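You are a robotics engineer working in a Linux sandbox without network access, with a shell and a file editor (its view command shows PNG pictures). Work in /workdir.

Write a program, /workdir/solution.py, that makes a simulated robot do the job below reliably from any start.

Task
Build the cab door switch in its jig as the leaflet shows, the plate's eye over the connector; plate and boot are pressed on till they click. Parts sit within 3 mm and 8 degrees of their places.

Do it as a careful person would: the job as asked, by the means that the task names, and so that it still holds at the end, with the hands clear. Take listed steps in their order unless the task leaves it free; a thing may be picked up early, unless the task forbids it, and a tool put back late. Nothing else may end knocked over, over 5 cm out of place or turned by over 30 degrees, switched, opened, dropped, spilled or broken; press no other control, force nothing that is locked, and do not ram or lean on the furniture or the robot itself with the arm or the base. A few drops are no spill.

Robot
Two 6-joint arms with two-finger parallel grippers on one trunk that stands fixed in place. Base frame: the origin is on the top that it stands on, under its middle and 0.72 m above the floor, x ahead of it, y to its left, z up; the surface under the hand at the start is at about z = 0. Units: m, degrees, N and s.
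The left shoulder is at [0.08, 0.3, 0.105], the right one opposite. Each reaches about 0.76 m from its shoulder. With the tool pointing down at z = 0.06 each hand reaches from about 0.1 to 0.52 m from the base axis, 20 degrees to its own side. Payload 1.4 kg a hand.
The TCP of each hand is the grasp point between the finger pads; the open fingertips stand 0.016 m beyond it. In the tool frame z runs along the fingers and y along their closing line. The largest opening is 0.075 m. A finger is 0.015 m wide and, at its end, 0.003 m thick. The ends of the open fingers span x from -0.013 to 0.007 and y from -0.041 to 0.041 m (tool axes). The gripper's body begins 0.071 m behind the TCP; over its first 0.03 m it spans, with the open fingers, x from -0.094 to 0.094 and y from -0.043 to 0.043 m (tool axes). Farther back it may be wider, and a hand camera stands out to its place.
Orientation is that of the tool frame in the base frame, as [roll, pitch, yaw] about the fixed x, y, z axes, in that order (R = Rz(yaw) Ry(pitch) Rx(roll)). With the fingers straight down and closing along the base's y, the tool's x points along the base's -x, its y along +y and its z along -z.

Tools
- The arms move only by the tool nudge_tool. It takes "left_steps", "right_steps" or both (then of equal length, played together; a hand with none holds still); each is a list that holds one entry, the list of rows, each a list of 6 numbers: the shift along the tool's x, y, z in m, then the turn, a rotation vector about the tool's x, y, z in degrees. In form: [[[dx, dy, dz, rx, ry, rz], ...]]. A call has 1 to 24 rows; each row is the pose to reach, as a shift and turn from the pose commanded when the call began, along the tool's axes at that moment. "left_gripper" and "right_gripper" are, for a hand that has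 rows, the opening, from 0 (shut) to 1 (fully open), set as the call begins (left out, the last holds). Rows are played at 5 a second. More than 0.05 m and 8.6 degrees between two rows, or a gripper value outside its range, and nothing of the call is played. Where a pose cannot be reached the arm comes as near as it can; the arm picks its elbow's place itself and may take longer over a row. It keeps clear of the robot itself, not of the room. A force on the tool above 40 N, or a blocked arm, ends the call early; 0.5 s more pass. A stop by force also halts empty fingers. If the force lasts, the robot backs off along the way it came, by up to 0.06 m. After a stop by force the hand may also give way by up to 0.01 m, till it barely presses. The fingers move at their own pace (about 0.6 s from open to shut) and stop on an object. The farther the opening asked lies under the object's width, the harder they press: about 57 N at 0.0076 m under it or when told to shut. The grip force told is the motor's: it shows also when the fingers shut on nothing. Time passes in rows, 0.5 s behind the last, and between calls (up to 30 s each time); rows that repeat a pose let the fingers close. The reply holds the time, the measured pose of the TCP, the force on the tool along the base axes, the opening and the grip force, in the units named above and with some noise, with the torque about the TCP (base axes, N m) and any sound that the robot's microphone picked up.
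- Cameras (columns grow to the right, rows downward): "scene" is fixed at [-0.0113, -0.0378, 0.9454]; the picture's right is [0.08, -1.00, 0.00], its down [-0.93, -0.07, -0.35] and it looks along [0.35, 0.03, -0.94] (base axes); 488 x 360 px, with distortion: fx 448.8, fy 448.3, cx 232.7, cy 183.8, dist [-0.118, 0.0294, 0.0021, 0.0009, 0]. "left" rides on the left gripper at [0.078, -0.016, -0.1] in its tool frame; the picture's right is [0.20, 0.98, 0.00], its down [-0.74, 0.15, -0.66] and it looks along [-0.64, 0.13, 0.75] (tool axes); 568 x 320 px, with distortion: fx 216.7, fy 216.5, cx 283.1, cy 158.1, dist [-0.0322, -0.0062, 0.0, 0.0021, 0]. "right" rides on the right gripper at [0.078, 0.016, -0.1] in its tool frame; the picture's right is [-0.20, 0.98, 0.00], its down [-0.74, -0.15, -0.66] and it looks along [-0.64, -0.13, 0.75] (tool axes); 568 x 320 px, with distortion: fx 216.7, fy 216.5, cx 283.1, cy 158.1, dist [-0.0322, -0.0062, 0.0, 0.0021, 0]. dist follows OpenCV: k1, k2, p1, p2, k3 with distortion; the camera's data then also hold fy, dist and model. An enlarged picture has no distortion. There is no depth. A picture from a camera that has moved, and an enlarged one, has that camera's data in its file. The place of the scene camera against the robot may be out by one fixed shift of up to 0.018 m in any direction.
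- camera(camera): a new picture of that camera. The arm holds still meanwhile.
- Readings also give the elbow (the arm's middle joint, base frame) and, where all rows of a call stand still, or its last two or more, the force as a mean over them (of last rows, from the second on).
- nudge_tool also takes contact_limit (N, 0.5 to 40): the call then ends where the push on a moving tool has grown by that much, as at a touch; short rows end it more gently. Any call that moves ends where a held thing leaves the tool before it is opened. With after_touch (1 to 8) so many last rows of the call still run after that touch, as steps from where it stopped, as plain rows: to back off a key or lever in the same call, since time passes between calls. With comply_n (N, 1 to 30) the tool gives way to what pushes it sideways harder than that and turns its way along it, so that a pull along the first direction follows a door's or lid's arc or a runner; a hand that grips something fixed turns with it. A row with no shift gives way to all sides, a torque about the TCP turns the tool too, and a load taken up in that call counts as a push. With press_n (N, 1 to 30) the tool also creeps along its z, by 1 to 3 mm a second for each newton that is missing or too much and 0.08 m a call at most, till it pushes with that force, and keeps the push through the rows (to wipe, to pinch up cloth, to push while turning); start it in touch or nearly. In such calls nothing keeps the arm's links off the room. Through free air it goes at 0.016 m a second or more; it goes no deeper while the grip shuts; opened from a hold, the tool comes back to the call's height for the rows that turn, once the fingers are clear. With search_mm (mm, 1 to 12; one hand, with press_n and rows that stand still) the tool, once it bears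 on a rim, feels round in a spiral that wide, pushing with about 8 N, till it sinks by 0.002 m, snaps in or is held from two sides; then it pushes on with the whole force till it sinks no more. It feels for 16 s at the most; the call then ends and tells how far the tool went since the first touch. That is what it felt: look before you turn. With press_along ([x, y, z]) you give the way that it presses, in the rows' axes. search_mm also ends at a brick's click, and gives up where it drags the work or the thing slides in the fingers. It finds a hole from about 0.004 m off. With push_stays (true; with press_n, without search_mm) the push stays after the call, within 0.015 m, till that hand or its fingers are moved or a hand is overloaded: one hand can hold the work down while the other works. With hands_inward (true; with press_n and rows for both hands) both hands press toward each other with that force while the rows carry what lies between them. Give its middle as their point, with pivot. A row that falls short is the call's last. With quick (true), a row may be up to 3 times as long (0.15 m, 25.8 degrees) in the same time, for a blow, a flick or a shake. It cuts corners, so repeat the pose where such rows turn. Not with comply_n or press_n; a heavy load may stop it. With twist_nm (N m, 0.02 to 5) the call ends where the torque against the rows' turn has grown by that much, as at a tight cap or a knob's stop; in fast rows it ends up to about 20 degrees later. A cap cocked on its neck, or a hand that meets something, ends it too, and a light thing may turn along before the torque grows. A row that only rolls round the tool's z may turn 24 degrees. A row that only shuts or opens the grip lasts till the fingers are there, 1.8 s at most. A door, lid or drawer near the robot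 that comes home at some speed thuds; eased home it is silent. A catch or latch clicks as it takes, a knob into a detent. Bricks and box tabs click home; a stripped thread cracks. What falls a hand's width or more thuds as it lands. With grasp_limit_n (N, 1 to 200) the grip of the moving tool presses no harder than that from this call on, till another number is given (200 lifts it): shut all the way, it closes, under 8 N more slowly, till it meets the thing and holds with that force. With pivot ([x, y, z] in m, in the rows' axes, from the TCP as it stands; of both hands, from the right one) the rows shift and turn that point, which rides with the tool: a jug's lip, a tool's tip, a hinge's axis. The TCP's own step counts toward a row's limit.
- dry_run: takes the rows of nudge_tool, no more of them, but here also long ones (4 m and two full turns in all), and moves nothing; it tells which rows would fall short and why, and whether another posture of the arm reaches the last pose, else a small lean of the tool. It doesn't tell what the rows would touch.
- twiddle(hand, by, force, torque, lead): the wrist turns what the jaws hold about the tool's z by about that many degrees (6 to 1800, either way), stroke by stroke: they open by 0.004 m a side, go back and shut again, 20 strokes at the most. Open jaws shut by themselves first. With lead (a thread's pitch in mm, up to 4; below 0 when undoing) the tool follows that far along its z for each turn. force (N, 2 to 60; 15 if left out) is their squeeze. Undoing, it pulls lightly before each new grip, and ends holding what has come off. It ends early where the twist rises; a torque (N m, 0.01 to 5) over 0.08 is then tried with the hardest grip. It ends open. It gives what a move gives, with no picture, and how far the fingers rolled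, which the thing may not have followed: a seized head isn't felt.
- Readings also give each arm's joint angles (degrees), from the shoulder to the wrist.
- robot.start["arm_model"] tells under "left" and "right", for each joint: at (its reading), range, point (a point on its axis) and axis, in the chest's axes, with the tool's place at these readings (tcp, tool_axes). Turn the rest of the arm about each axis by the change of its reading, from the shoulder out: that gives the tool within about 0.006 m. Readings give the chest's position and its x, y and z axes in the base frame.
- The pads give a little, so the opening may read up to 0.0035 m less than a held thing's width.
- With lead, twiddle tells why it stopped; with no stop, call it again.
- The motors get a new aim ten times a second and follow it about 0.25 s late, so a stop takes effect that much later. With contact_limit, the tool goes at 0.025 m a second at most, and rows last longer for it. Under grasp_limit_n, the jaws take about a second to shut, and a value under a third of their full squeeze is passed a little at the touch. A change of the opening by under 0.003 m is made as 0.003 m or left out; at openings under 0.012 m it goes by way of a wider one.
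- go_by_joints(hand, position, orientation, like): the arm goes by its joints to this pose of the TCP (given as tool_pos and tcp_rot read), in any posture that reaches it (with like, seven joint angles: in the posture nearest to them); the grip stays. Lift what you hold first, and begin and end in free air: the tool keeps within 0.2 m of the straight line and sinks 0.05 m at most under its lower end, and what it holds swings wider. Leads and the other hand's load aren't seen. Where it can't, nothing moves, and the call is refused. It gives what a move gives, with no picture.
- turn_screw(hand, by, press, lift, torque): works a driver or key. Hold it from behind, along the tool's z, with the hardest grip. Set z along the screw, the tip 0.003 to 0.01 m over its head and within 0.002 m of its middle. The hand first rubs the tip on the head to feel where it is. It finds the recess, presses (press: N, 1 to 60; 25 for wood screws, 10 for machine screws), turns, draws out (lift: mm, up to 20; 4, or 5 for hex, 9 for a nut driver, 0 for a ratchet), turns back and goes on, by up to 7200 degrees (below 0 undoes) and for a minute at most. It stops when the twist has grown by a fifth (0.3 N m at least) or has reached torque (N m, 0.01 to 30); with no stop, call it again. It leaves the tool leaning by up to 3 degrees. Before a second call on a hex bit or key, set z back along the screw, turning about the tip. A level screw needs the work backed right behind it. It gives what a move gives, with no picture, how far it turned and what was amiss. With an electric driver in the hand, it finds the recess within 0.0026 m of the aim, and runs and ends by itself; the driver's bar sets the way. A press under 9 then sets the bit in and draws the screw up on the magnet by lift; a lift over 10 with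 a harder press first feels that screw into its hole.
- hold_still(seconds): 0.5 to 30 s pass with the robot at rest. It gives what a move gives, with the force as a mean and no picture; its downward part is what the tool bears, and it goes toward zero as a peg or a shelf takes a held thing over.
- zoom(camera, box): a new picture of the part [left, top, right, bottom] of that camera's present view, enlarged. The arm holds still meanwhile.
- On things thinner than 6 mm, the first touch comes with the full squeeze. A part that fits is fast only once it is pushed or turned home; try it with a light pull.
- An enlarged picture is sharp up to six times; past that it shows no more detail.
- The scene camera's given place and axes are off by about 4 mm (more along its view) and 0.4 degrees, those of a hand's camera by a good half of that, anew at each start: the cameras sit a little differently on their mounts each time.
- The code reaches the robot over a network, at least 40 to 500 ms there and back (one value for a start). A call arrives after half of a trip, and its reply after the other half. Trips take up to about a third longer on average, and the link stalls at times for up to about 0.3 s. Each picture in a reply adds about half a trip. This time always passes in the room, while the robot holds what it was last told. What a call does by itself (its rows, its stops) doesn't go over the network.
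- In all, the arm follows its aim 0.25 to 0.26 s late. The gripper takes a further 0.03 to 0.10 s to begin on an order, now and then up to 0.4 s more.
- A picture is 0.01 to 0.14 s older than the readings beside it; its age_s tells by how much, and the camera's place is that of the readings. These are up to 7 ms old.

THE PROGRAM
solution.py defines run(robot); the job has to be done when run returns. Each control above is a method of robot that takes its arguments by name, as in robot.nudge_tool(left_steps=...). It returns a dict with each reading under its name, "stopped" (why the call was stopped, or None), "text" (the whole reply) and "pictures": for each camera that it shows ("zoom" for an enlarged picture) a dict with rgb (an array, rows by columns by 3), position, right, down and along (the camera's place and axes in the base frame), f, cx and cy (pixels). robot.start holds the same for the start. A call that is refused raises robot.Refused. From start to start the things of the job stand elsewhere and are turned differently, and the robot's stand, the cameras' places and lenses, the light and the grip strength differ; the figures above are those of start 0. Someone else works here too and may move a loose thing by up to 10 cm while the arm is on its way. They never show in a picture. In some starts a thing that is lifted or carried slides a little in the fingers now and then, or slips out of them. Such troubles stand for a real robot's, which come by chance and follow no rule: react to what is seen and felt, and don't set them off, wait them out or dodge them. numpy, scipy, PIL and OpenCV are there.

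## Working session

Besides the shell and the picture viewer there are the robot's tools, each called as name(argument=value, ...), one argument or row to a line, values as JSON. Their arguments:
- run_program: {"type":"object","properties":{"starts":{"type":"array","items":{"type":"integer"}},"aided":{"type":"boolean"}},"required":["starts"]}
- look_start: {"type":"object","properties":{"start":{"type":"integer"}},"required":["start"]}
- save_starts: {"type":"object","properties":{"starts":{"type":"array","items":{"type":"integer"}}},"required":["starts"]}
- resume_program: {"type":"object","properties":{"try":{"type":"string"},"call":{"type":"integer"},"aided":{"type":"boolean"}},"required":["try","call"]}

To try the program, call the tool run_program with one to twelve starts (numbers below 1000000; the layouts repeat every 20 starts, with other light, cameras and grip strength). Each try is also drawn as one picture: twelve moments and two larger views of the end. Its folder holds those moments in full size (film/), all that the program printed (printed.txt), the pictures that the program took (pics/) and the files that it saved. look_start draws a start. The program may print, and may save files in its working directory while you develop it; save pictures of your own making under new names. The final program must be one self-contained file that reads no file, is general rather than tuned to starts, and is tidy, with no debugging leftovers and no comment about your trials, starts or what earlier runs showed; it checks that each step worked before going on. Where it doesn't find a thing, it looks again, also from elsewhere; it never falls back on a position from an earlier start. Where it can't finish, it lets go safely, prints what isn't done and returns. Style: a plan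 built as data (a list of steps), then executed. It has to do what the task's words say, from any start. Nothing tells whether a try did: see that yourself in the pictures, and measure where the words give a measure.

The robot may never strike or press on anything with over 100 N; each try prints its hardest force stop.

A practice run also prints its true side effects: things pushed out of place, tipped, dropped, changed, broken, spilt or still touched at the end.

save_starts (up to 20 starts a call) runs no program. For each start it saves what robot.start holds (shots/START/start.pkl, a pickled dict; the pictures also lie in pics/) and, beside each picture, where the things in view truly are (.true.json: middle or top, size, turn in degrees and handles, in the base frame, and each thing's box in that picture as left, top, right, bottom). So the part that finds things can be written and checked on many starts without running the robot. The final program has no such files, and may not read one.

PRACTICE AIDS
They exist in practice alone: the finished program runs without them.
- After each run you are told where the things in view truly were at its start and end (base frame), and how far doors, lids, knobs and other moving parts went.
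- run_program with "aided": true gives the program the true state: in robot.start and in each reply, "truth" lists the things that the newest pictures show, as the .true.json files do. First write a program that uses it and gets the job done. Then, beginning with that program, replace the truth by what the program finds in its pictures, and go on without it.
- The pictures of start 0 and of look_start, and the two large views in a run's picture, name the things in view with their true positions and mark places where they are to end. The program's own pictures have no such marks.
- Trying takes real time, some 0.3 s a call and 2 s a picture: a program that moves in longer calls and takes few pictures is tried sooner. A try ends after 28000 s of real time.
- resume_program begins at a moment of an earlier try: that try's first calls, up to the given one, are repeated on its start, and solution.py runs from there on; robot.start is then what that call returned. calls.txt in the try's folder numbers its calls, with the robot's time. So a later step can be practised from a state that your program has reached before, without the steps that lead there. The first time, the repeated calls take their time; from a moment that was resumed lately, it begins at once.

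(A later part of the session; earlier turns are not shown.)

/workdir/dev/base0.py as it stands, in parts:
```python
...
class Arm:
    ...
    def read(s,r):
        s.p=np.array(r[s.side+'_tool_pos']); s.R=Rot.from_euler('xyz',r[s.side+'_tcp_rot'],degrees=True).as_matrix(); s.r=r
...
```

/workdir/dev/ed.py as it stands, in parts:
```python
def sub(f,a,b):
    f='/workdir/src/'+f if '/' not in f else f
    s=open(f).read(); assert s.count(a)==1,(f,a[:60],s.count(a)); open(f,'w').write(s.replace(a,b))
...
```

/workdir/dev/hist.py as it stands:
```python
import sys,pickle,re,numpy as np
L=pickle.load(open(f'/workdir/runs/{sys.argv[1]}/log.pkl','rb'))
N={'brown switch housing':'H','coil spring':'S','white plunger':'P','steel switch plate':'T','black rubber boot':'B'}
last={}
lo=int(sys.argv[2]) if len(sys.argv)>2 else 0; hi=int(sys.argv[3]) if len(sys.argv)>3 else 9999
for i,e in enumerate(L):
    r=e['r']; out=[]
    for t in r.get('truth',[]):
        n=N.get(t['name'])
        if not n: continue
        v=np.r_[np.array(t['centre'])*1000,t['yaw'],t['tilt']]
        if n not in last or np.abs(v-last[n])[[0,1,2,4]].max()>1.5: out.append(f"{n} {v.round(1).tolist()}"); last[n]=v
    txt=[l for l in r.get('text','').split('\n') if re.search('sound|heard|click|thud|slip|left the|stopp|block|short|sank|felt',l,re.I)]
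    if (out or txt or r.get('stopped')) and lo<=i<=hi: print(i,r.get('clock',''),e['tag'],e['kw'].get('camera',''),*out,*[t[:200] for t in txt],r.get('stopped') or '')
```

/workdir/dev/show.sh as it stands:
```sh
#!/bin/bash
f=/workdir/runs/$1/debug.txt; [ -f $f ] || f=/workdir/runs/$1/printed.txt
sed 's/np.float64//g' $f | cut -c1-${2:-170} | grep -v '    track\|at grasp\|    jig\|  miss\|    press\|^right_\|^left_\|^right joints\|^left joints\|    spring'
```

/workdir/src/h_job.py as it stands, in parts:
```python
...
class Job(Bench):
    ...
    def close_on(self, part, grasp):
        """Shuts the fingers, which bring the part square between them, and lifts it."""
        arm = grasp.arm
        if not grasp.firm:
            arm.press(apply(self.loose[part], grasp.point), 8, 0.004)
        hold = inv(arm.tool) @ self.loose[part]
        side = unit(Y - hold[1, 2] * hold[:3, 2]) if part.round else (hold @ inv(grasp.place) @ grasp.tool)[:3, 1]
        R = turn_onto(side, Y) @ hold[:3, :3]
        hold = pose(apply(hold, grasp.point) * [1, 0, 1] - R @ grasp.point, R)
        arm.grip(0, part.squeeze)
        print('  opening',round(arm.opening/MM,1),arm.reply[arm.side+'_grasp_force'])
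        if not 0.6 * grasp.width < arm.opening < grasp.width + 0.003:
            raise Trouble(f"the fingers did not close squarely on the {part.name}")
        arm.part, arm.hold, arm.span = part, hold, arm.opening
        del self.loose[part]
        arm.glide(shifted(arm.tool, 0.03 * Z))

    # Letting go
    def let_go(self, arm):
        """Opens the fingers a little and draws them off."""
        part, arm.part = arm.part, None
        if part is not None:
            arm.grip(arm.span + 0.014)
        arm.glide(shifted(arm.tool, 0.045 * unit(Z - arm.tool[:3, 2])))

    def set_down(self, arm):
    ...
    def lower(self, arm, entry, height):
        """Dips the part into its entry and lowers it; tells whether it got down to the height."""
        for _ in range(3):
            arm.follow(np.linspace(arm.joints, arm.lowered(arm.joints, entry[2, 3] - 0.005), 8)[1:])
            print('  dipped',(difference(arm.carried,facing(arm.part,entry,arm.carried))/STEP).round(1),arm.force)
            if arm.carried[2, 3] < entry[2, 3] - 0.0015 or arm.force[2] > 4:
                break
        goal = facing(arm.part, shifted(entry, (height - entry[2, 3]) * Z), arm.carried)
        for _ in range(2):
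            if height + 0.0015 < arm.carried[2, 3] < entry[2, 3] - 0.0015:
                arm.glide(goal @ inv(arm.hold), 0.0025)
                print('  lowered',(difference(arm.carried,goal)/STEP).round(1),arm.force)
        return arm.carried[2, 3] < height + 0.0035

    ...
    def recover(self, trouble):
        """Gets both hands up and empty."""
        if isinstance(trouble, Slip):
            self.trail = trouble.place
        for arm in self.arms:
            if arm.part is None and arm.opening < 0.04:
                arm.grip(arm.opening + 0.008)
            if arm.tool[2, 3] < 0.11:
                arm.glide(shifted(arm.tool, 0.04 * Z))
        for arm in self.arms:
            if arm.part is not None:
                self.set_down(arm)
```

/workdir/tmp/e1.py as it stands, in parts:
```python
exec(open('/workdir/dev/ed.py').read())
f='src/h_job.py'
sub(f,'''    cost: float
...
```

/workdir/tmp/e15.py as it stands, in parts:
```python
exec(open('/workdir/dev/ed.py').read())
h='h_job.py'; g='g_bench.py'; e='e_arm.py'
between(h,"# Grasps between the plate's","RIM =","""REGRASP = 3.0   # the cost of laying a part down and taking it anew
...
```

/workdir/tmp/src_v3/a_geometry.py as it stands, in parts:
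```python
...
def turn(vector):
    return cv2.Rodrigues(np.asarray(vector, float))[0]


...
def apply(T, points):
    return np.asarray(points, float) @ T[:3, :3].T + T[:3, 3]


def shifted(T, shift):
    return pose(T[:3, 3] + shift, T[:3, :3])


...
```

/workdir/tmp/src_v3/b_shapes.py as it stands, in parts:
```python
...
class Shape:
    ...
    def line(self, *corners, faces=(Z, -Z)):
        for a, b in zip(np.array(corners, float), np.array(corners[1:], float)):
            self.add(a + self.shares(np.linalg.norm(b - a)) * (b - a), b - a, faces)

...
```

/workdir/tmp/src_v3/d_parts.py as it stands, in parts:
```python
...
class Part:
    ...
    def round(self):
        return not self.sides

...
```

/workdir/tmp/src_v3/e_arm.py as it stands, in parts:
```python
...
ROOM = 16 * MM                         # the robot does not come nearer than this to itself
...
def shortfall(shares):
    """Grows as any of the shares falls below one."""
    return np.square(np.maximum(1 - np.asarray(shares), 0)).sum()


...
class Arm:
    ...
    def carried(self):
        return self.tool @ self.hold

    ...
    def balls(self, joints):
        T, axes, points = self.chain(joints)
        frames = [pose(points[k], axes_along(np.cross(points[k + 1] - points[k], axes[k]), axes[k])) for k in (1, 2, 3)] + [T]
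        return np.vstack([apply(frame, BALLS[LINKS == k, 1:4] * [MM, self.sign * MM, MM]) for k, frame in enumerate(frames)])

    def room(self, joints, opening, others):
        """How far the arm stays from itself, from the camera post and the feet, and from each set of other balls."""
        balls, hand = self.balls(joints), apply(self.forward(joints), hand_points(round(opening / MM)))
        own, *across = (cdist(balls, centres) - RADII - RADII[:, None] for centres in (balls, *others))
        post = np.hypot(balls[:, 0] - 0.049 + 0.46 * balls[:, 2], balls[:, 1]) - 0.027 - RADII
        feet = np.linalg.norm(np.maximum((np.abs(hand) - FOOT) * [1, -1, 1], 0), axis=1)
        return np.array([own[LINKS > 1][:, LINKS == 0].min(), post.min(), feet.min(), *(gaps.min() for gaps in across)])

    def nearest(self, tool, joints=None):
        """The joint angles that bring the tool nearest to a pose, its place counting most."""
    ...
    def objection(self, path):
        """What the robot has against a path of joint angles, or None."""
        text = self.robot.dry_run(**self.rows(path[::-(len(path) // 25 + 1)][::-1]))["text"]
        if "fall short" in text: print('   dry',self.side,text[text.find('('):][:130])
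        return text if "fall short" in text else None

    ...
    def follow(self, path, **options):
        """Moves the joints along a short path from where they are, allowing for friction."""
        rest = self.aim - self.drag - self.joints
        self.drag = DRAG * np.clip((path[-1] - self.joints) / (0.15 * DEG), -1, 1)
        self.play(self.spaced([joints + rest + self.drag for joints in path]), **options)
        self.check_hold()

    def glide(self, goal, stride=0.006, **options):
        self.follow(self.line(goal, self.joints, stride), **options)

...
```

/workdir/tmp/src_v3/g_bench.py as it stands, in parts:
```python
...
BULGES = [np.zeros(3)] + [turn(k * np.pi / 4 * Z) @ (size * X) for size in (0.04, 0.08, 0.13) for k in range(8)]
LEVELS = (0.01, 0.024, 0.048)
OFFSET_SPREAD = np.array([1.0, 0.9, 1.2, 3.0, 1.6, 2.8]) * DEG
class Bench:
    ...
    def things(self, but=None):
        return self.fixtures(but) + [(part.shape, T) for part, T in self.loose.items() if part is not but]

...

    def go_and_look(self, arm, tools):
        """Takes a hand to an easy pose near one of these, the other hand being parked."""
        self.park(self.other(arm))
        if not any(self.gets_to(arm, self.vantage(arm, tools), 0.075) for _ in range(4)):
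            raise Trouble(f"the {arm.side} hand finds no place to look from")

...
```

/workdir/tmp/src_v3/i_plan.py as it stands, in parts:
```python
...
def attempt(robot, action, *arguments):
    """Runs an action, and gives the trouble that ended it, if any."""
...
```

run_program(
  starts=[207,227,247],
  aided=true,
)

```text
start 207: the program ran to its end; ended at 580 s after 329 calls; force stops 0; side effects: none; picture: runs/028_start207/film.png
truly, at the start (base frame, m): brown switch housing middle [0.351, -0.065, 0.018], turned 75.0 degrees; coil spring middle [0.295, 0.11, 0.013], turned -103.0 degrees; white plunger middle [0.17, -0.136, 0.015], turned 75.0 degrees; steel switch plate middle [0.122, 0.203, 0.015], turned -90.0 degrees; black rubber boot middle [0.084, -0.048, 0.011], turned -33.0 degrees; grey switch cover middle [0.301, 0.306, 0.008], turned -16.0 degrees; boot tip middle [0.288, 0.31, 0.018], slid to 0.0 (shut 0.0, open 0.004); boot tip middle [0.278, 0.38, 0.018], slid to 0.0 (shut 0.0, open 0.004); grey switch cover middle [0.292, 0.381, 0.008], turned 6.0 degrees; grey switch cover middle [0.191, 0.308, 0.008], turned 11.0 degrees; small kit board middle [0.168, 0.176, 0.011], turned -81.0 degrees; leaflet middle [0.501, -0.053, 0.133], turned -89.0 degrees; grey switch cover middle [0.182, 0.373, 0.008], turned -10.0 degrees; boot tip middle [0.168, 0.375, 0.018], slid to 0.0 (shut 0.0, open 0.004); red thumb screw middle [0.318, 0.49, 0.024], turned -90.0 degrees; red thumb screw middle [0.318, 0.53, 0.024], turned -90.0 degrees
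truly, at the end (base frame, m): brown switch housing middle [0.218, 0.062, 0.03], turned -90.0 degrees; steel switch plate middle [0.218, 0.052, 0.047], turned -91.0 degrees; black rubber boot middle [0.218, 0.07, 0.061], turned -21.0 degrees; boot tip middle [0.168, 0.375, 0.018], slid to 0.0 (shut 0.0, open 0.004); grey switch cover middle [0.191, 0.308, 0.008], turned 11.0 degrees; boot tip middle [0.278, 0.38, 0.018], slid to 0.0 (shut 0.0, open 0.004); boot tip middle [0.288, 0.31, 0.018], slid to 0.0 (shut 0.0, open 0.004); grey switch cover middle [0.182, 0.373, 0.008], turned -10.0 degrees; grey switch cover middle [0.292, 0.381, 0.008], turned 6.0 degrees; grey switch cover middle [0.301, 0.306, 0.008], turned -16.0 degrees; red thumb screw middle [0.318, 0.49, 0.024], turned -90.0 degrees; small kit board middle [0.168, 0.176, 0.011], turned -81.0 degrees; red thumb screw middle [0.318, 0.53, 0.024], turned -90.0 degrees; screw holder middle [0.318, 0.55, 0.008], turned -90.0 degrees; red thumb screw middle [0.318, 0.57, 0.024], turned -90.0 degrees; leaflet middle [0.487, 0.55, 0.133], turned -90.0 degrees
truly, parts that move: boot tip slides from 0 (shut) to 4 (open) mm: 0 at the start, 0 to 0 on the way, 0 at the end
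troubles 1 The switch is built.
calls 330 pics 102 cpu 194

start 227: the program ran to its end; ended at 507 s after 322 calls; force stops 0; side effects: none; picture: runs/028_start227/film.png
truly, at the start (base frame, m): brown switch housing middle [0.351, -0.065, 0.018], turned 75.0 degrees; coil spring middle [0.295, 0.11, 0.013], turned -103.0 degrees; white plunger middle [0.17, -0.136, 0.015], turned 75.0 degrees; steel switch plate middle [0.122, 0.203, 0.015], turned -90.0 degrees; black rubber boot middle [0.084, -0.048, 0.011], turned -33.0 degrees; grey switch cover middle [0.301, 0.306, 0.008], turned -16.0 degrees; boot tip middle [0.288, 0.31, 0.018], slid to 0.0 (shut 0.0, open 0.004); boot tip middle [0.278, 0.38, 0.018], slid to 0.0 (shut 0.0, open 0.004); grey switch cover middle [0.292, 0.381, 0.008], turned 6.0 degrees; grey switch cover middle [0.191, 0.308, 0.008], turned 11.0 degrees; small kit board middle [0.168, 0.176, 0.011], turned -81.0 degrees; leaflet middle [0.5, -0.053, 0.133], turned -90.0 degrees; red thumb screw middle [0.318, 0.49, 0.024], turned -90.0 degrees; red thumb screw middle [0.318, 0.53, 0.024], turned -90.0 degrees; leaflet middle [0.487, 0.55, 0.133], turned -90.0 degrees; screw holder middle [0.318, 0.55, 0.008], turned -90.0 degrees
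truly, at the end (base frame, m): brown switch housing middle [0.218, 0.062, 0.03], turned -90.0 degrees; steel switch plate middle [0.218, 0.052, 0.047], turned -90.0 degrees; black rubber boot middle [0.218, 0.07, 0.061], turned -22.0 degrees; grey switch cover middle [0.191, 0.308, 0.008], turned 11.0 degrees; boot tip middle [0.288, 0.31, 0.018], slid to 0.0 (shut 0.0, open 0.004); boot tip middle [0.278, 0.38, 0.018], slid to 0.0 (shut 0.0, open 0.004); grey switch cover middle [0.182, 0.373, 0.008], turned -10.0 degrees; grey switch cover middle [0.292, 0.381, 0.008], turned 6.0 degrees; grey switch cover middle [0.301, 0.306, 0.008], turned -16.0 degrees; red thumb screw middle [0.318, 0.49, 0.024], turned -90.0 degrees; small kit board middle [0.168, 0.176, 0.011], turned -81.0 degrees; red thumb screw middle [0.318, 0.53, 0.024], turned -90.0 degrees; screw holder middle [0.318, 0.55, 0.008], turned -90.0 degrees; red thumb screw middle [0.318, 0.57, 0.024], turned -90.0 degrees; leaflet middle [0.487, 0.55, 0.133], turned -90.0 degrees; leaflet middle [0.5, -0.053, 0.133], turned -90.0 degrees
truly, parts that move: boot tip slides from 0 (shut) to 4 (open) mm: 0 at the start, 0 to 0 on the way, 0 at the end
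troubles 2 The switch is built.
calls 323 pics 95 cpu 131

start 247: the program ran to its end; ended at 876 s after 806 calls; force stops 0; side effects: cab plate is still touched; picture: runs/028_start247/film.png
truly, at the start (base frame, m): brown switch housing middle [0.351, -0.065, 0.018], turned 75.0 degrees; coil spring middle [0.295, 0.11, 0.013], turned -103.0 degrees; white plunger middle [0.17, -0.136, 0.015], turned 75.0 degrees; steel switch plate middle [0.122, 0.203, 0.015], turned -90.0 degrees; black rubber boot middle [0.084, -0.048, 0.011], turned -33.0 degrees; grey switch cover middle [0.301, 0.306, 0.008], turned -16.0 degrees; boot tip middle [0.288, 0.31, 0.018], slid to 0.0 (shut 0.0, open 0.004); boot tip middle [0.278, 0.38, 0.018], slid to 0.0 (shut 0.0, open 0.004); grey switch cover middle [0.292, 0.381, 0.008], turned 6.0 degrees; grey switch cover middle [0.191, 0.308, 0.008], turned 11.0 degrees; small kit board middle [0.168, 0.176, 0.011], turned -81.0 degrees; leaflet middle [0.501, -0.053, 0.133], turned -89.0 degrees; grey switch cover middle [0.182, 0.373, 0.008], turned -10.0 degrees; red thumb screw middle [0.318, 0.49, 0.024], turned -90.0 degrees; red thumb screw middle [0.318, 0.53, 0.024], turned -90.0 degrees; leaflet middle [0.487, 0.55, 0.133], turned -90.0 degrees
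truly, at the end (base frame, m): brown switch housing middle [0.218, 0.062, 0.03], turned -90.0 degrees; white plunger middle [0.219, 0.071, 0.052], turned 75.0 degrees; steel switch plate middle [0.112, 0.199, 0.018], turned -103.0 degrees; black rubber boot middle [0.084, -0.048, 0.011], turned -33.0 degrees; small kit board middle [0.167, 0.174, 0.011], turned -81.0 degrees; grey switch cover middle [0.182, 0.373, 0.008], turned -10.0 degrees; boot tip middle [0.288, 0.31, 0.018], slid to 0.0 (shut 0.0, open 0.004); grey switch cover middle [0.301, 0.306, 0.008], turned -16.0 degrees; boot tip middle [0.278, 0.38, 0.018], slid to 0.0 (shut 0.0, open 0.004); grey switch cover middle [0.292, 0.381, 0.008], turned 6.0 degrees; red thumb screw middle [0.318, 0.49, 0.024], turned -90.0 degrees; red thumb screw middle [0.318, 0.53, 0.024], turned -90.0 degrees; screw holder middle [0.318, 0.55, 0.008], turned -90.0 degrees; leaflet middle [0.501, -0.053, 0.133], turned -89.0 degrees; red thumb screw middle [0.318, 0.57, 0.024], turned -90.0 degrees
truly, parts that move: boot tip slides from 0 (shut) to 4 (open) mm: 0 at the start, 0 to 0 on the way, 0 at the end
troubles 39 Not done: put the plate on, its eye over the connector; pres
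calls 807 pics 78 cpu 511
```

```bash
cd /workdir && for s in 207 227; do bash dev/show.sh 028_start$s 170 | sed -n '/put the plate on/,/press the plate/p' | grep -v "  fit\|dipped\|lowered"; done; bash dev/show.sh 028_start247 200 | sed -n '/put the plate on/,$p' | head -50
```

```text
put the plate on, its eye over the connector 273.2 264.1
  examine plate [(0.68, [123.0, 223.0, 12.0], 14, -90), (0.24, [124.0, 222.0, 12.0], 174, -87)]
  examine plate [(0.75, [123.0, 223.0, 12.0], 14, -90), (0.32, [124.0, 222.0, 12.0], 174, -87)]
grasp plate left 6.55 [126. 229.  30.] tilt 40 head 29
   dry left (row 11: the arm would meet the robot's body; short by 0.01 m and 3.0 degrees; another posture of the arm reaches the last pose)
   dry left (row 11: the arm would meet the robot's body; short by 0.009 m and 3.0 degrees; another posture of the arm reaches the last pose)
   dry left (row 11: the arm would meet the robot's body; short by 0.017 m and 4.0 degrees; another posture of the arm reaches the last pose)
   dry left (row 10: the arm would meet the robot's body; short by 0.007 m and 4.0 degrees; another posture of the arm reaches the last pose)
   dry left (row 11: the arm would meet the robot's body; short by 0.008 m and 2.0 degrees; another posture of the arm reaches the last pose)
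   dry left (row 11: the arm would meet the robot's body; short by 0.017 m and 2.0 degrees; another posture of the arm reaches the last pose)
   dry left (row 11: the arm would meet the robot's body; short by 0.009 m and 1.0 degrees; another posture of the arm reaches the last pose)
   dry left (row 11: the arm would meet the robot's body; short by 0.02 m and 5.0 degrees; another posture of the arm reaches the last pose)
  the left hand was held up on its way
  examine plate [(0.67, [123.0, 223.0, 12.0], 14, -90)]
  examine plate [(0.75, [123.0, 223.0, 12.0], 14, -90)]
grasp plate left 6.6 [124. 227.  32.] tilt 28 head 8
  opening 16.3 38.1
set down plate 3.36 [265. 268.  11.] -90 12 from 12 pitch 25
  examine plate [(0.65, [265.0, 262.0, 8.0], 13, -94), (0.52, [266.0, 266.0, 15.0], 170, -94)]
  examine plate [(0.74, [266.0, 264.0, 10.0], 12, -94), (0.54, [266.0, 266.0, 15.0], 170, -94)]
grasp plate left 1.46 [266. 264.  19.] tilt 2 head -94
  opening 33.4 45.2
  watch 0.71 [ 232. -129.  158.] 40
sits plate [ 0.  -0.1  0.7  0.1  0.  -0.2] True
press the plate till it clicks 469.2 493.1
put the plate on, its eye over the connector 268.3 253.0
  examine plate [(0.64, [124.0, 221.0, 12.0], 15, -91), (0.31, [123.0, 222.0, 18.0], 170, -81)]
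  examine plate [(0.73, [123.0, 222.0, 12.0], 14, -91), (0.33, [123.0, 222.0, 18.0], 170, -81)]
grasp plate left 6.4 [127. 226.  31.] tilt 37 head 16
  opening 15.2 42.4
   !! left None row 5 (row 5: the arm would meet the robot's body; short by 0.006 m and 0.0 degrees)
set down plate 3.51 [274. 265.  11.] -120 12 from 12 pitch 31
   dry left (row 1: the arm would meet the robot's body; short by 0.017 m and 0.0 degrees; another posture of the arm reaches the last pose)
   dry left (row 1: the arm would meet the robot's body; short by 0.017 m and 0.0 degrees; another posture of the arm reaches the last pose)
   dry left (row 1: the arm would meet the robot's body; short by 0.017 m and 0.0 degrees; another posture of the arm reaches the last pose)
   dry left (row 1: the arm would meet the robot's body; short by 0.017 m and 0.0 degrees; another posture of the arm reaches the last pose)
   dry left (row 1: the arm would meet the robot's body; short by 0.017 m and 0.0 degrees; another posture of the arm reaches the last pose)
   dry left (row 1: the arm would meet the robot's body; short by 0.017 m and 0.0 degrees; another posture of the arm reaches the last pose)
   dry left (row 1: the arm would meet the robot's body; short by 0.017 m and 0.0 degrees; another posture of the arm reaches the last pose)
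   dry left (row 1: the arm would meet the robot's body; short by 0.017 m and 0.0 degrees; another posture of the arm reaches the last pose)
   dry left (row 1: the arm would meet the robot's body; short by 0.017 m and 0.0 degrees; another posture of the arm reaches the last pose)
  the left hand was held up on its way
   !! left None row 1 (row 1: the arm would meet the robot's body; short by 0.006 m and 1.0 degrees)
set down plate 3.51 [274. 265.  11.] -120 12 from 12 pitch 31
   dry left (row 1: the arm would meet the robot's body; short by 0.017 m and 0.0 degrees; another posture of the arm reaches the last pose)
   dry left (row 1: the arm would meet the robot's body; short by 0.017 m and 0.0 degrees; another posture of the arm reaches the last pose)
   dry left (row 1: the arm would meet the robot's body; short by 0.017 m and 0.0 degrees; another posture of the arm reaches the last pose)
   dry left (row 1: the arm would meet the robot's body; short by 0.017 m and 0.0 degrees; another posture of the arm reaches the last pose)
   dry left (row 1: the arm would meet the robot's body; short by 0.017 m and 0.0 degrees; another posture of the arm reaches the last pose)
   dry left (row 1: the arm would meet the robot's body; short by 0.017 m and 0.0 degrees; another posture of the arm reaches the last pose)
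   dry left (row 1: the arm would meet the robot's body; short by 0.017 m and 0.0 degrees; another posture of the arm reaches the last pose)
   dry left (row 1: the arm would meet the robot's body; short by 0.017 m and 0.0 degrees; another posture of the arm reaches the last pose)
   dry left (row 1: the arm would meet the robot's body; short by 0.017 m and 0.0 degrees; another posture of the arm reaches the last pose)
  the left hand was held up on its way
   !! left None row 4 (row 4: the arm would meet the robot's body; short by 0.007 m and 0.0 degrees)
set down plate 3.51 [274. 265.  11.] -120 12 from 12 pitch 31
  examine plate [(0.67, [275.0, 265.0, 9.0], 12, -122), (0.43, [275.0, 263.0, 5.0], 168, -122)]
  examine plate [(0.78, [274.0, 264.0, 10.0], 12, -122), (0.45, [274.0, 265.0, 13.0], 169, -122)]
grasp plate left 0.62 [274. 265.  19.] tilt 0 head -122
  opening 33.1 45.5
  watch 0.71 [ 233. -129.  158.] 40
sits plate [-0.1  0.9  0.5  0.   0.1  0.3] True
press the plate till it clicks 408.0 426.5
put the plate on, its eye over the connector 301.6 288.5
  examine plate [(0.69, [123.0, 223.0, 11.0], 14, -90)]
  examine plate [(0.77, [123.0, 223.0, 11.0], 14, -90), (0.3, [122.0, 225.0, 19.0], 175, -83)]
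grasp plate left 6.6 [127. 228.  31.] tilt 40 head 27
   dry left (row 10: the arm would meet the robot's body; short by 0.006 m and 4.0 degrees; another posture of the arm reaches the last pose)
   dry left (row 11: the arm would meet the robot's body; short by 0.007 m and 2.0 degrees; another posture of the arm reaches the last pose)
   dry left (row 11: the arm would meet the robot's body; short by 0.005 m and 2.0 degrees; another posture of the arm reaches the last pose)
   dry left (row 11: the arm would meet the robot's body; short by 0.01 m and 3.0 degrees; another posture of the arm reaches the last pose)
   dry left (row 11: the arm would meet the robot's body; short by 0.009 m and 6.0 degrees; another posture of the arm reaches the last pose)
   dry left (row 11: the arm would meet the robot's body; short by 0.006 m and 1.0 degrees; another posture of the arm reaches the last pose)
   dry left (row 11: the arm would meet the robot's body; short by 0.01 m and 1.0 degrees; another posture of the arm reaches the last pose)
   dry left (row 11: the arm would meet the robot's body; short by 0.006 m and 1.0 degrees; another posture of the arm reaches the last pose)
   dry left (row 11: the arm would meet the robot's body; short by 0.012 m and 3.0 degrees; another posture of the arm reaches the last pose)
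  the left hand was held up on its way
  examine plate [(0.65, [123.0, 223.0, 11.0], 14, -90)]
  examine plate [(0.75, [123.0, 223.0, 11.0], 14, -90)]
grasp plate left 6.85 [125. 227.  31.] tilt 28 head 7
  opening 16.6 37.6
   !! left None row 2 (row 2: the arm would meet the robot's body; short by 0.003 m and 0.0 degrees)
set down plate 3.37 [265. 268.  11.] -90 12 from 12 pitch 26
   dry left (row 1: the arm would meet the robot's body; short by 0.016 m and 0.0 degrees; another posture of the arm reaches the last pose)
   dry left (row 1: the arm would meet the robot's body; short by 0.016 m and 0.0 degrees; another posture of the arm reaches the last pose)
   dry left (row 1: the arm would meet the robot's body; short by 0.016 m and 0.0 degrees; another posture of the arm reaches the last pose)
   dry left (row 1: the arm would meet the robot's body; short by 0.016 m and 0.0 degrees; another posture of the arm reaches the last pose)
   dry left (row 1: the arm would meet the robot's body; short by 0.016 m and 0.0 degrees; another posture of the arm reaches the last pose)
   dry left (row 1: the arm would meet the robot's body; short by 0.016 m and 0.0 degrees; another posture of the arm reaches the last pose)
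   dry left (row 1: the arm would meet the robot's body; short by 0.016 m and 0.0 degrees; another posture of the arm reaches the last pose)
   dry left (row 1: the arm would meet the robot's body; short by 0.016 m and 0.0 degrees; another posture of the arm reaches the last pose)
   dry left (row 1: the arm would meet the robot's body; short by 0.016 m and 0.0 degrees; another posture of the arm reaches the last pose)
  the left hand was held up on its way
   !! left None row 1 (row 1: the arm would meet the robot's body; short by 0.008 m and 1.0 degrees)
set down plate 3.37 [265. 268.  11.] -90 12 from 12 pitch 26
   dry left (row 1: the arm would meet the robot's body; short by 0.016 m and 0.0 degrees; another posture of the arm reaches the last pose)
   dry left (row 1: the arm would meet the robot's body; short by 0.016 m and 0.0 degrees; another posture of the arm reaches the last pose)
   dry left (row 1: the arm would meet the robot's body; short by 0.016 m and 0.0 degrees; another posture of the arm reaches the last pose)
   dry left (row 1: the arm would meet the robot's body; short by 0.016 m and 0.0 degrees; another posture of the arm reaches the last pose)
   dry left (row 1: the arm would meet the robot's body; short by 0.016 m and 0.0 degrees; another posture of the arm reaches the last pose)
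   dry left (row 1: the arm would meet the robot's body; short by 0.016 m and 0.0 degrees; another posture of the arm reaches the last pose)
   dry left (row 1: the arm would meet the robot's body; short by 0.016 m and 0.0 degrees; another posture of the arm reaches the last pose)
   dry left (row 1: the arm would meet the robot's body; short by 0.016 m and 0.0 degrees; another posture of the arm reaches the last pose)
   dry left (row 1: the arm would meet the robot's body; short by 0.016 m and 0.0 degrees; another posture of the arm reaches the last pose)
  the left hand was held up on its way
   !! left None row 1 (row 1: the arm would meet the robot's body; short by 0.007 m and 1.0 degrees)
set down plate 3.37 [265. 268.  11.] -90 12 from 12 pitch 26
   dry left (row 1: the arm would meet the robot's body; short by 0.016 m and 0.0 degrees; another posture of the arm reaches the last pose)
   dry left (row 1: the arm would meet the robot's body; short by 0.016 m and 0.0 degrees; another posture of the arm reaches the last pose)
   dry left (row 1: the arm would meet the robot's body; short by 0.016 m and 0.0 degrees; another posture of the arm reaches the last pose)
   dry left (row 1: the arm would meet the robot's body; short by 0.016 m and 0.0 degrees; another posture of the arm reaches the last pose)
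   dry left (row 1: the arm would meet the robot's body; short by 0.016 m and 0.0 degrees; another posture of the arm reaches the last pose)
   dry left (row 1: the arm would meet the robot's body; short by 0.016 m and 0.0 degrees; another posture of the arm reaches the last pose)
```

```bash
cd /workdir && python dev/hist.py 028_start247 150 330 | grep -v dry_run | cut -c1-220 | head -40
```

```text
170 276.5 nudge_tool  P [169.0, -138.0, 46.0, 75.0, 0.0] 
172 281.5 nudge_tool  P [219.0, 69.0, 77.0, 75.0, 1.0] 
177 291.1 nudge_tool  P [220.0, 71.0, 72.0, 75.0, 1.0] 
180 293.7 nudge_tool  P [218.0, 70.0, 69.0, 75.0, 0.0] 
183 296.3 nudge_tool  P [218.0, 69.0, 55.0, 75.0, 2.0] 
185 298.1 nudge_tool  P [219.0, 71.0, 53.0, 75.0, 2.0] 
186 299.3 nudge_tool  P [219.0, 71.0, 52.0, 75.0, 0.0] 
228 449.4 nudge_tool  T [120.0, 202.0, 15.0, -90.0, 15.0] 
232 451.5 nudge_tool  T [112.0, 199.0, 15.0, -90.0, 15.0] 
237 458.1 nudge_tool  T [113.0, 199.0, 18.0, -91.0, 15.0] left hand out of reach, approached as far as the arm can: row 2 (row 2: the arm would meet the robot's body; short by 0.003 m and 0.0 degrees) 
248 463.3 nudge_tool  left hand out of reach, approached as far as the arm can: row 1 (row 1: the arm would meet the robot's body; short by 0.008 m and 1.0 degrees) 
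258 466.9 nudge_tool  left hand out of reach, approached as far as the arm can: row 1 (row 1: the arm would meet the robot's body; short by 0.007 m and 1.0 degrees) 
268 470.7 nudge_tool  left hand out of reach, approached as far as the arm can: row 1 (row 1: the arm would meet the robot's body; short by 0.007 m and 1.0 degrees) 
313 515.9 nudge_tool  left hand out of reach, approached as far as the arm can: row 1 (row 1: the arm would meet the robot's body; short by 0.007 m and 1.0 degrees) 
323 519.7 nudge_tool  left hand out of reach, approached as far as the arm can: row 1 (row 1: the arm would meet the robot's body; short by 0.007 m and 1.0 degrees) 
```

```bash
cd /workdir && cat > tmp/e2.py <<'E'
exec(open('/workdir/dev/ed.py').read())
sub('g_bench.py','''    def go_and_look(self, arm, tools):''','''    def lift(self, arm, height):
        """Raises a hand, on a slant where it would else come too near the robot itself."""
        other = self.other(arm)

        def cost(slant):
            tools = [shifted(arm.tool, share * height * (Z + slant)) for share in (0.4, 1)]
            rooms = [arm.room(arm.nearest(T, arm.joints), arm.opening, [other.balls(other.joints)]) / ROOM for T in tools]
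            gaps = [self.gaps(T, arm.opening, self.things() + self.walls, arm.load).min() / 0.005 for T in tools]
            return np.linalg.norm(slant) + 3 * shortfall(rooms) + 0.3 * shortfall(gaps)
        for slant in sorted(SLANTS, key=cost)[:10]:
            path = arm.line(shifted(arm.tool, height * (Z + slant)), arm.joints, 0.006)
            if arm.objection(path) is None:
                if slant.any(): print('  slant',slant.round(2))
                arm.follow(path)
                return

    def go_and_look(self, arm, tools):''')
sub('g_bench.py','''LEVELS = (''','''SLANTS = [np.zeros(3)] + [turn(k * np.pi / 4 * Z) @ (size * X) for size in (0.4, 0.8, 1.5) for k in range(8)]
LEVELS = (''')
sub('h_job.py','''        arm.glide(shifted(arm.tool, 0.03 * Z))
''','''        self.lift(arm, 0.035)
''')
sub('h_job.py','''                arm.glide(shifted(arm.tool, 0.04 * Z))
        for arm in self.arms:
            if arm.part is not None:
                self.set_down(arm)''','''                self.lift(arm, 0.04)
        for arm in self.arms:
            if arm.part is not None:
                self.set_down(arm)

    def unload(self):
        """Lowers whatever is still held straight down till it rests on something, and lets go."""
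        for arm in self.arms:
            if arm.part is not None:
                arm.glide(shifted(arm.tool, -apply(arm.tool, arm.load)[:, 2].min() * Z), contact_limit=8)
                self.trail = arm.carried[:3, 3]
                self.let_go(arm)''')
sub('i_plan.py','''        for _ in range(3):
            trouble = trouble and attempt(robot, job.recover, trouble)
''','''        for _ in range(3):
            trouble = trouble and attempt(robot, job.recover, trouble)
        attempt(robot, job.unload)
''')
E
python tmp/e2.py && bash dev/mk.sh && python dev/names.py; cat dev/brief.sh dev/show.sh dev/rec.py
```

```text
2059 solution.py
undefined RESUME in __init__
unused globals []
unused methods {'__getattr__'}
unknown attrs set()
#!/bin/bash
bash /workdir/dev/show.sh $1 ${2:-130} | grep -v '  fit\|examine\|lowered\|dipped\|candidates\|  opening\|watch\|touch'
#!/bin/bash
f=/workdir/runs/$1/debug.txt; [ -f $f ] || f=/workdir/runs/$1/printed.txt
sed 's/np.float64//g' $f | cut -c1-${2:-170} | grep -v '    track\|at grasp\|    jig\|  miss\|    press\|^right_\|^left_\|^right joints\|^left joints\|    spring'


import pickle as _pickle, traceback as _tb, time as _time
class _Rec:
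    def __init__(s,robot):
        s._r=robot; s.Refused=robot.Refused; s.log=[]; s.old=[]
        if 'RESUME' in globals():
            s.old=_pickle.load(open('/workdir/runs/%s/log.pkl'%RESUME[0],'rb'))[:RESUME[1]+1]
            s.start=s._old()
        else:
            s.start=robot.start; s._add('start',{},robot.start)
    def _old(s):
        e=s.old[len(s.log)]; s.log.append(e); r=dict(e['r'])
        r['pictures']={c:{**p,'rgb':cv2.imdecode(np.frombuffer(p['png'],np.uint8),1)} for c,p in r['pictures'].items()}
        if len(s.log)==len(s.old): print('--- live from',len(s.log),r['clock'],s._r.start['clock'])
        return r
    def _add(s,name,kw,r):
        o={k:v for k,v in r.items() if k!='pictures'}
        o['pictures']={c:{**{k:v for k,v in p.items() if k!='rgb'},'png':cv2.imencode('.png',np.ascontiguousarray(p['rgb']))[1].tobytes()} for c,p in r.get('pictures',{}).items()}
        s.log.append(dict(tag=name,kw=kw,r=o))
    def __getattr__(s,name):
        def call(**kw):
            if len(s.log)<len(s.old): return s._old()
            r=getattr(s._r,name)(**kw); s._add(name,kw,r); return r
        return call
_inner_run=run
def run(robot):
    r=_Rec(robot); t=_time.process_time()
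    import io,contextlib
    buf=io.StringIO()
    try:
        with contextlib.redirect_stdout(buf): _inner_run(r)
    except Exception: print(_tb.format_exc()[-700:])
    finally:
        open('debug.txt','w').write(buf.getvalue()); ls=['','']+buf.getvalue().split('\n'); print('troubles',sum(l.startswith('  the ') or l.startswith('  no ') for l in ls),ls[-2][:60])
        _pickle.dump(r.log,open('log.pkl','wb')); print('calls',len(r.log),'pics',sum(len(e['r']['pictures']) for e in r.log),'cpu',round(_time.process_time()-t))
```

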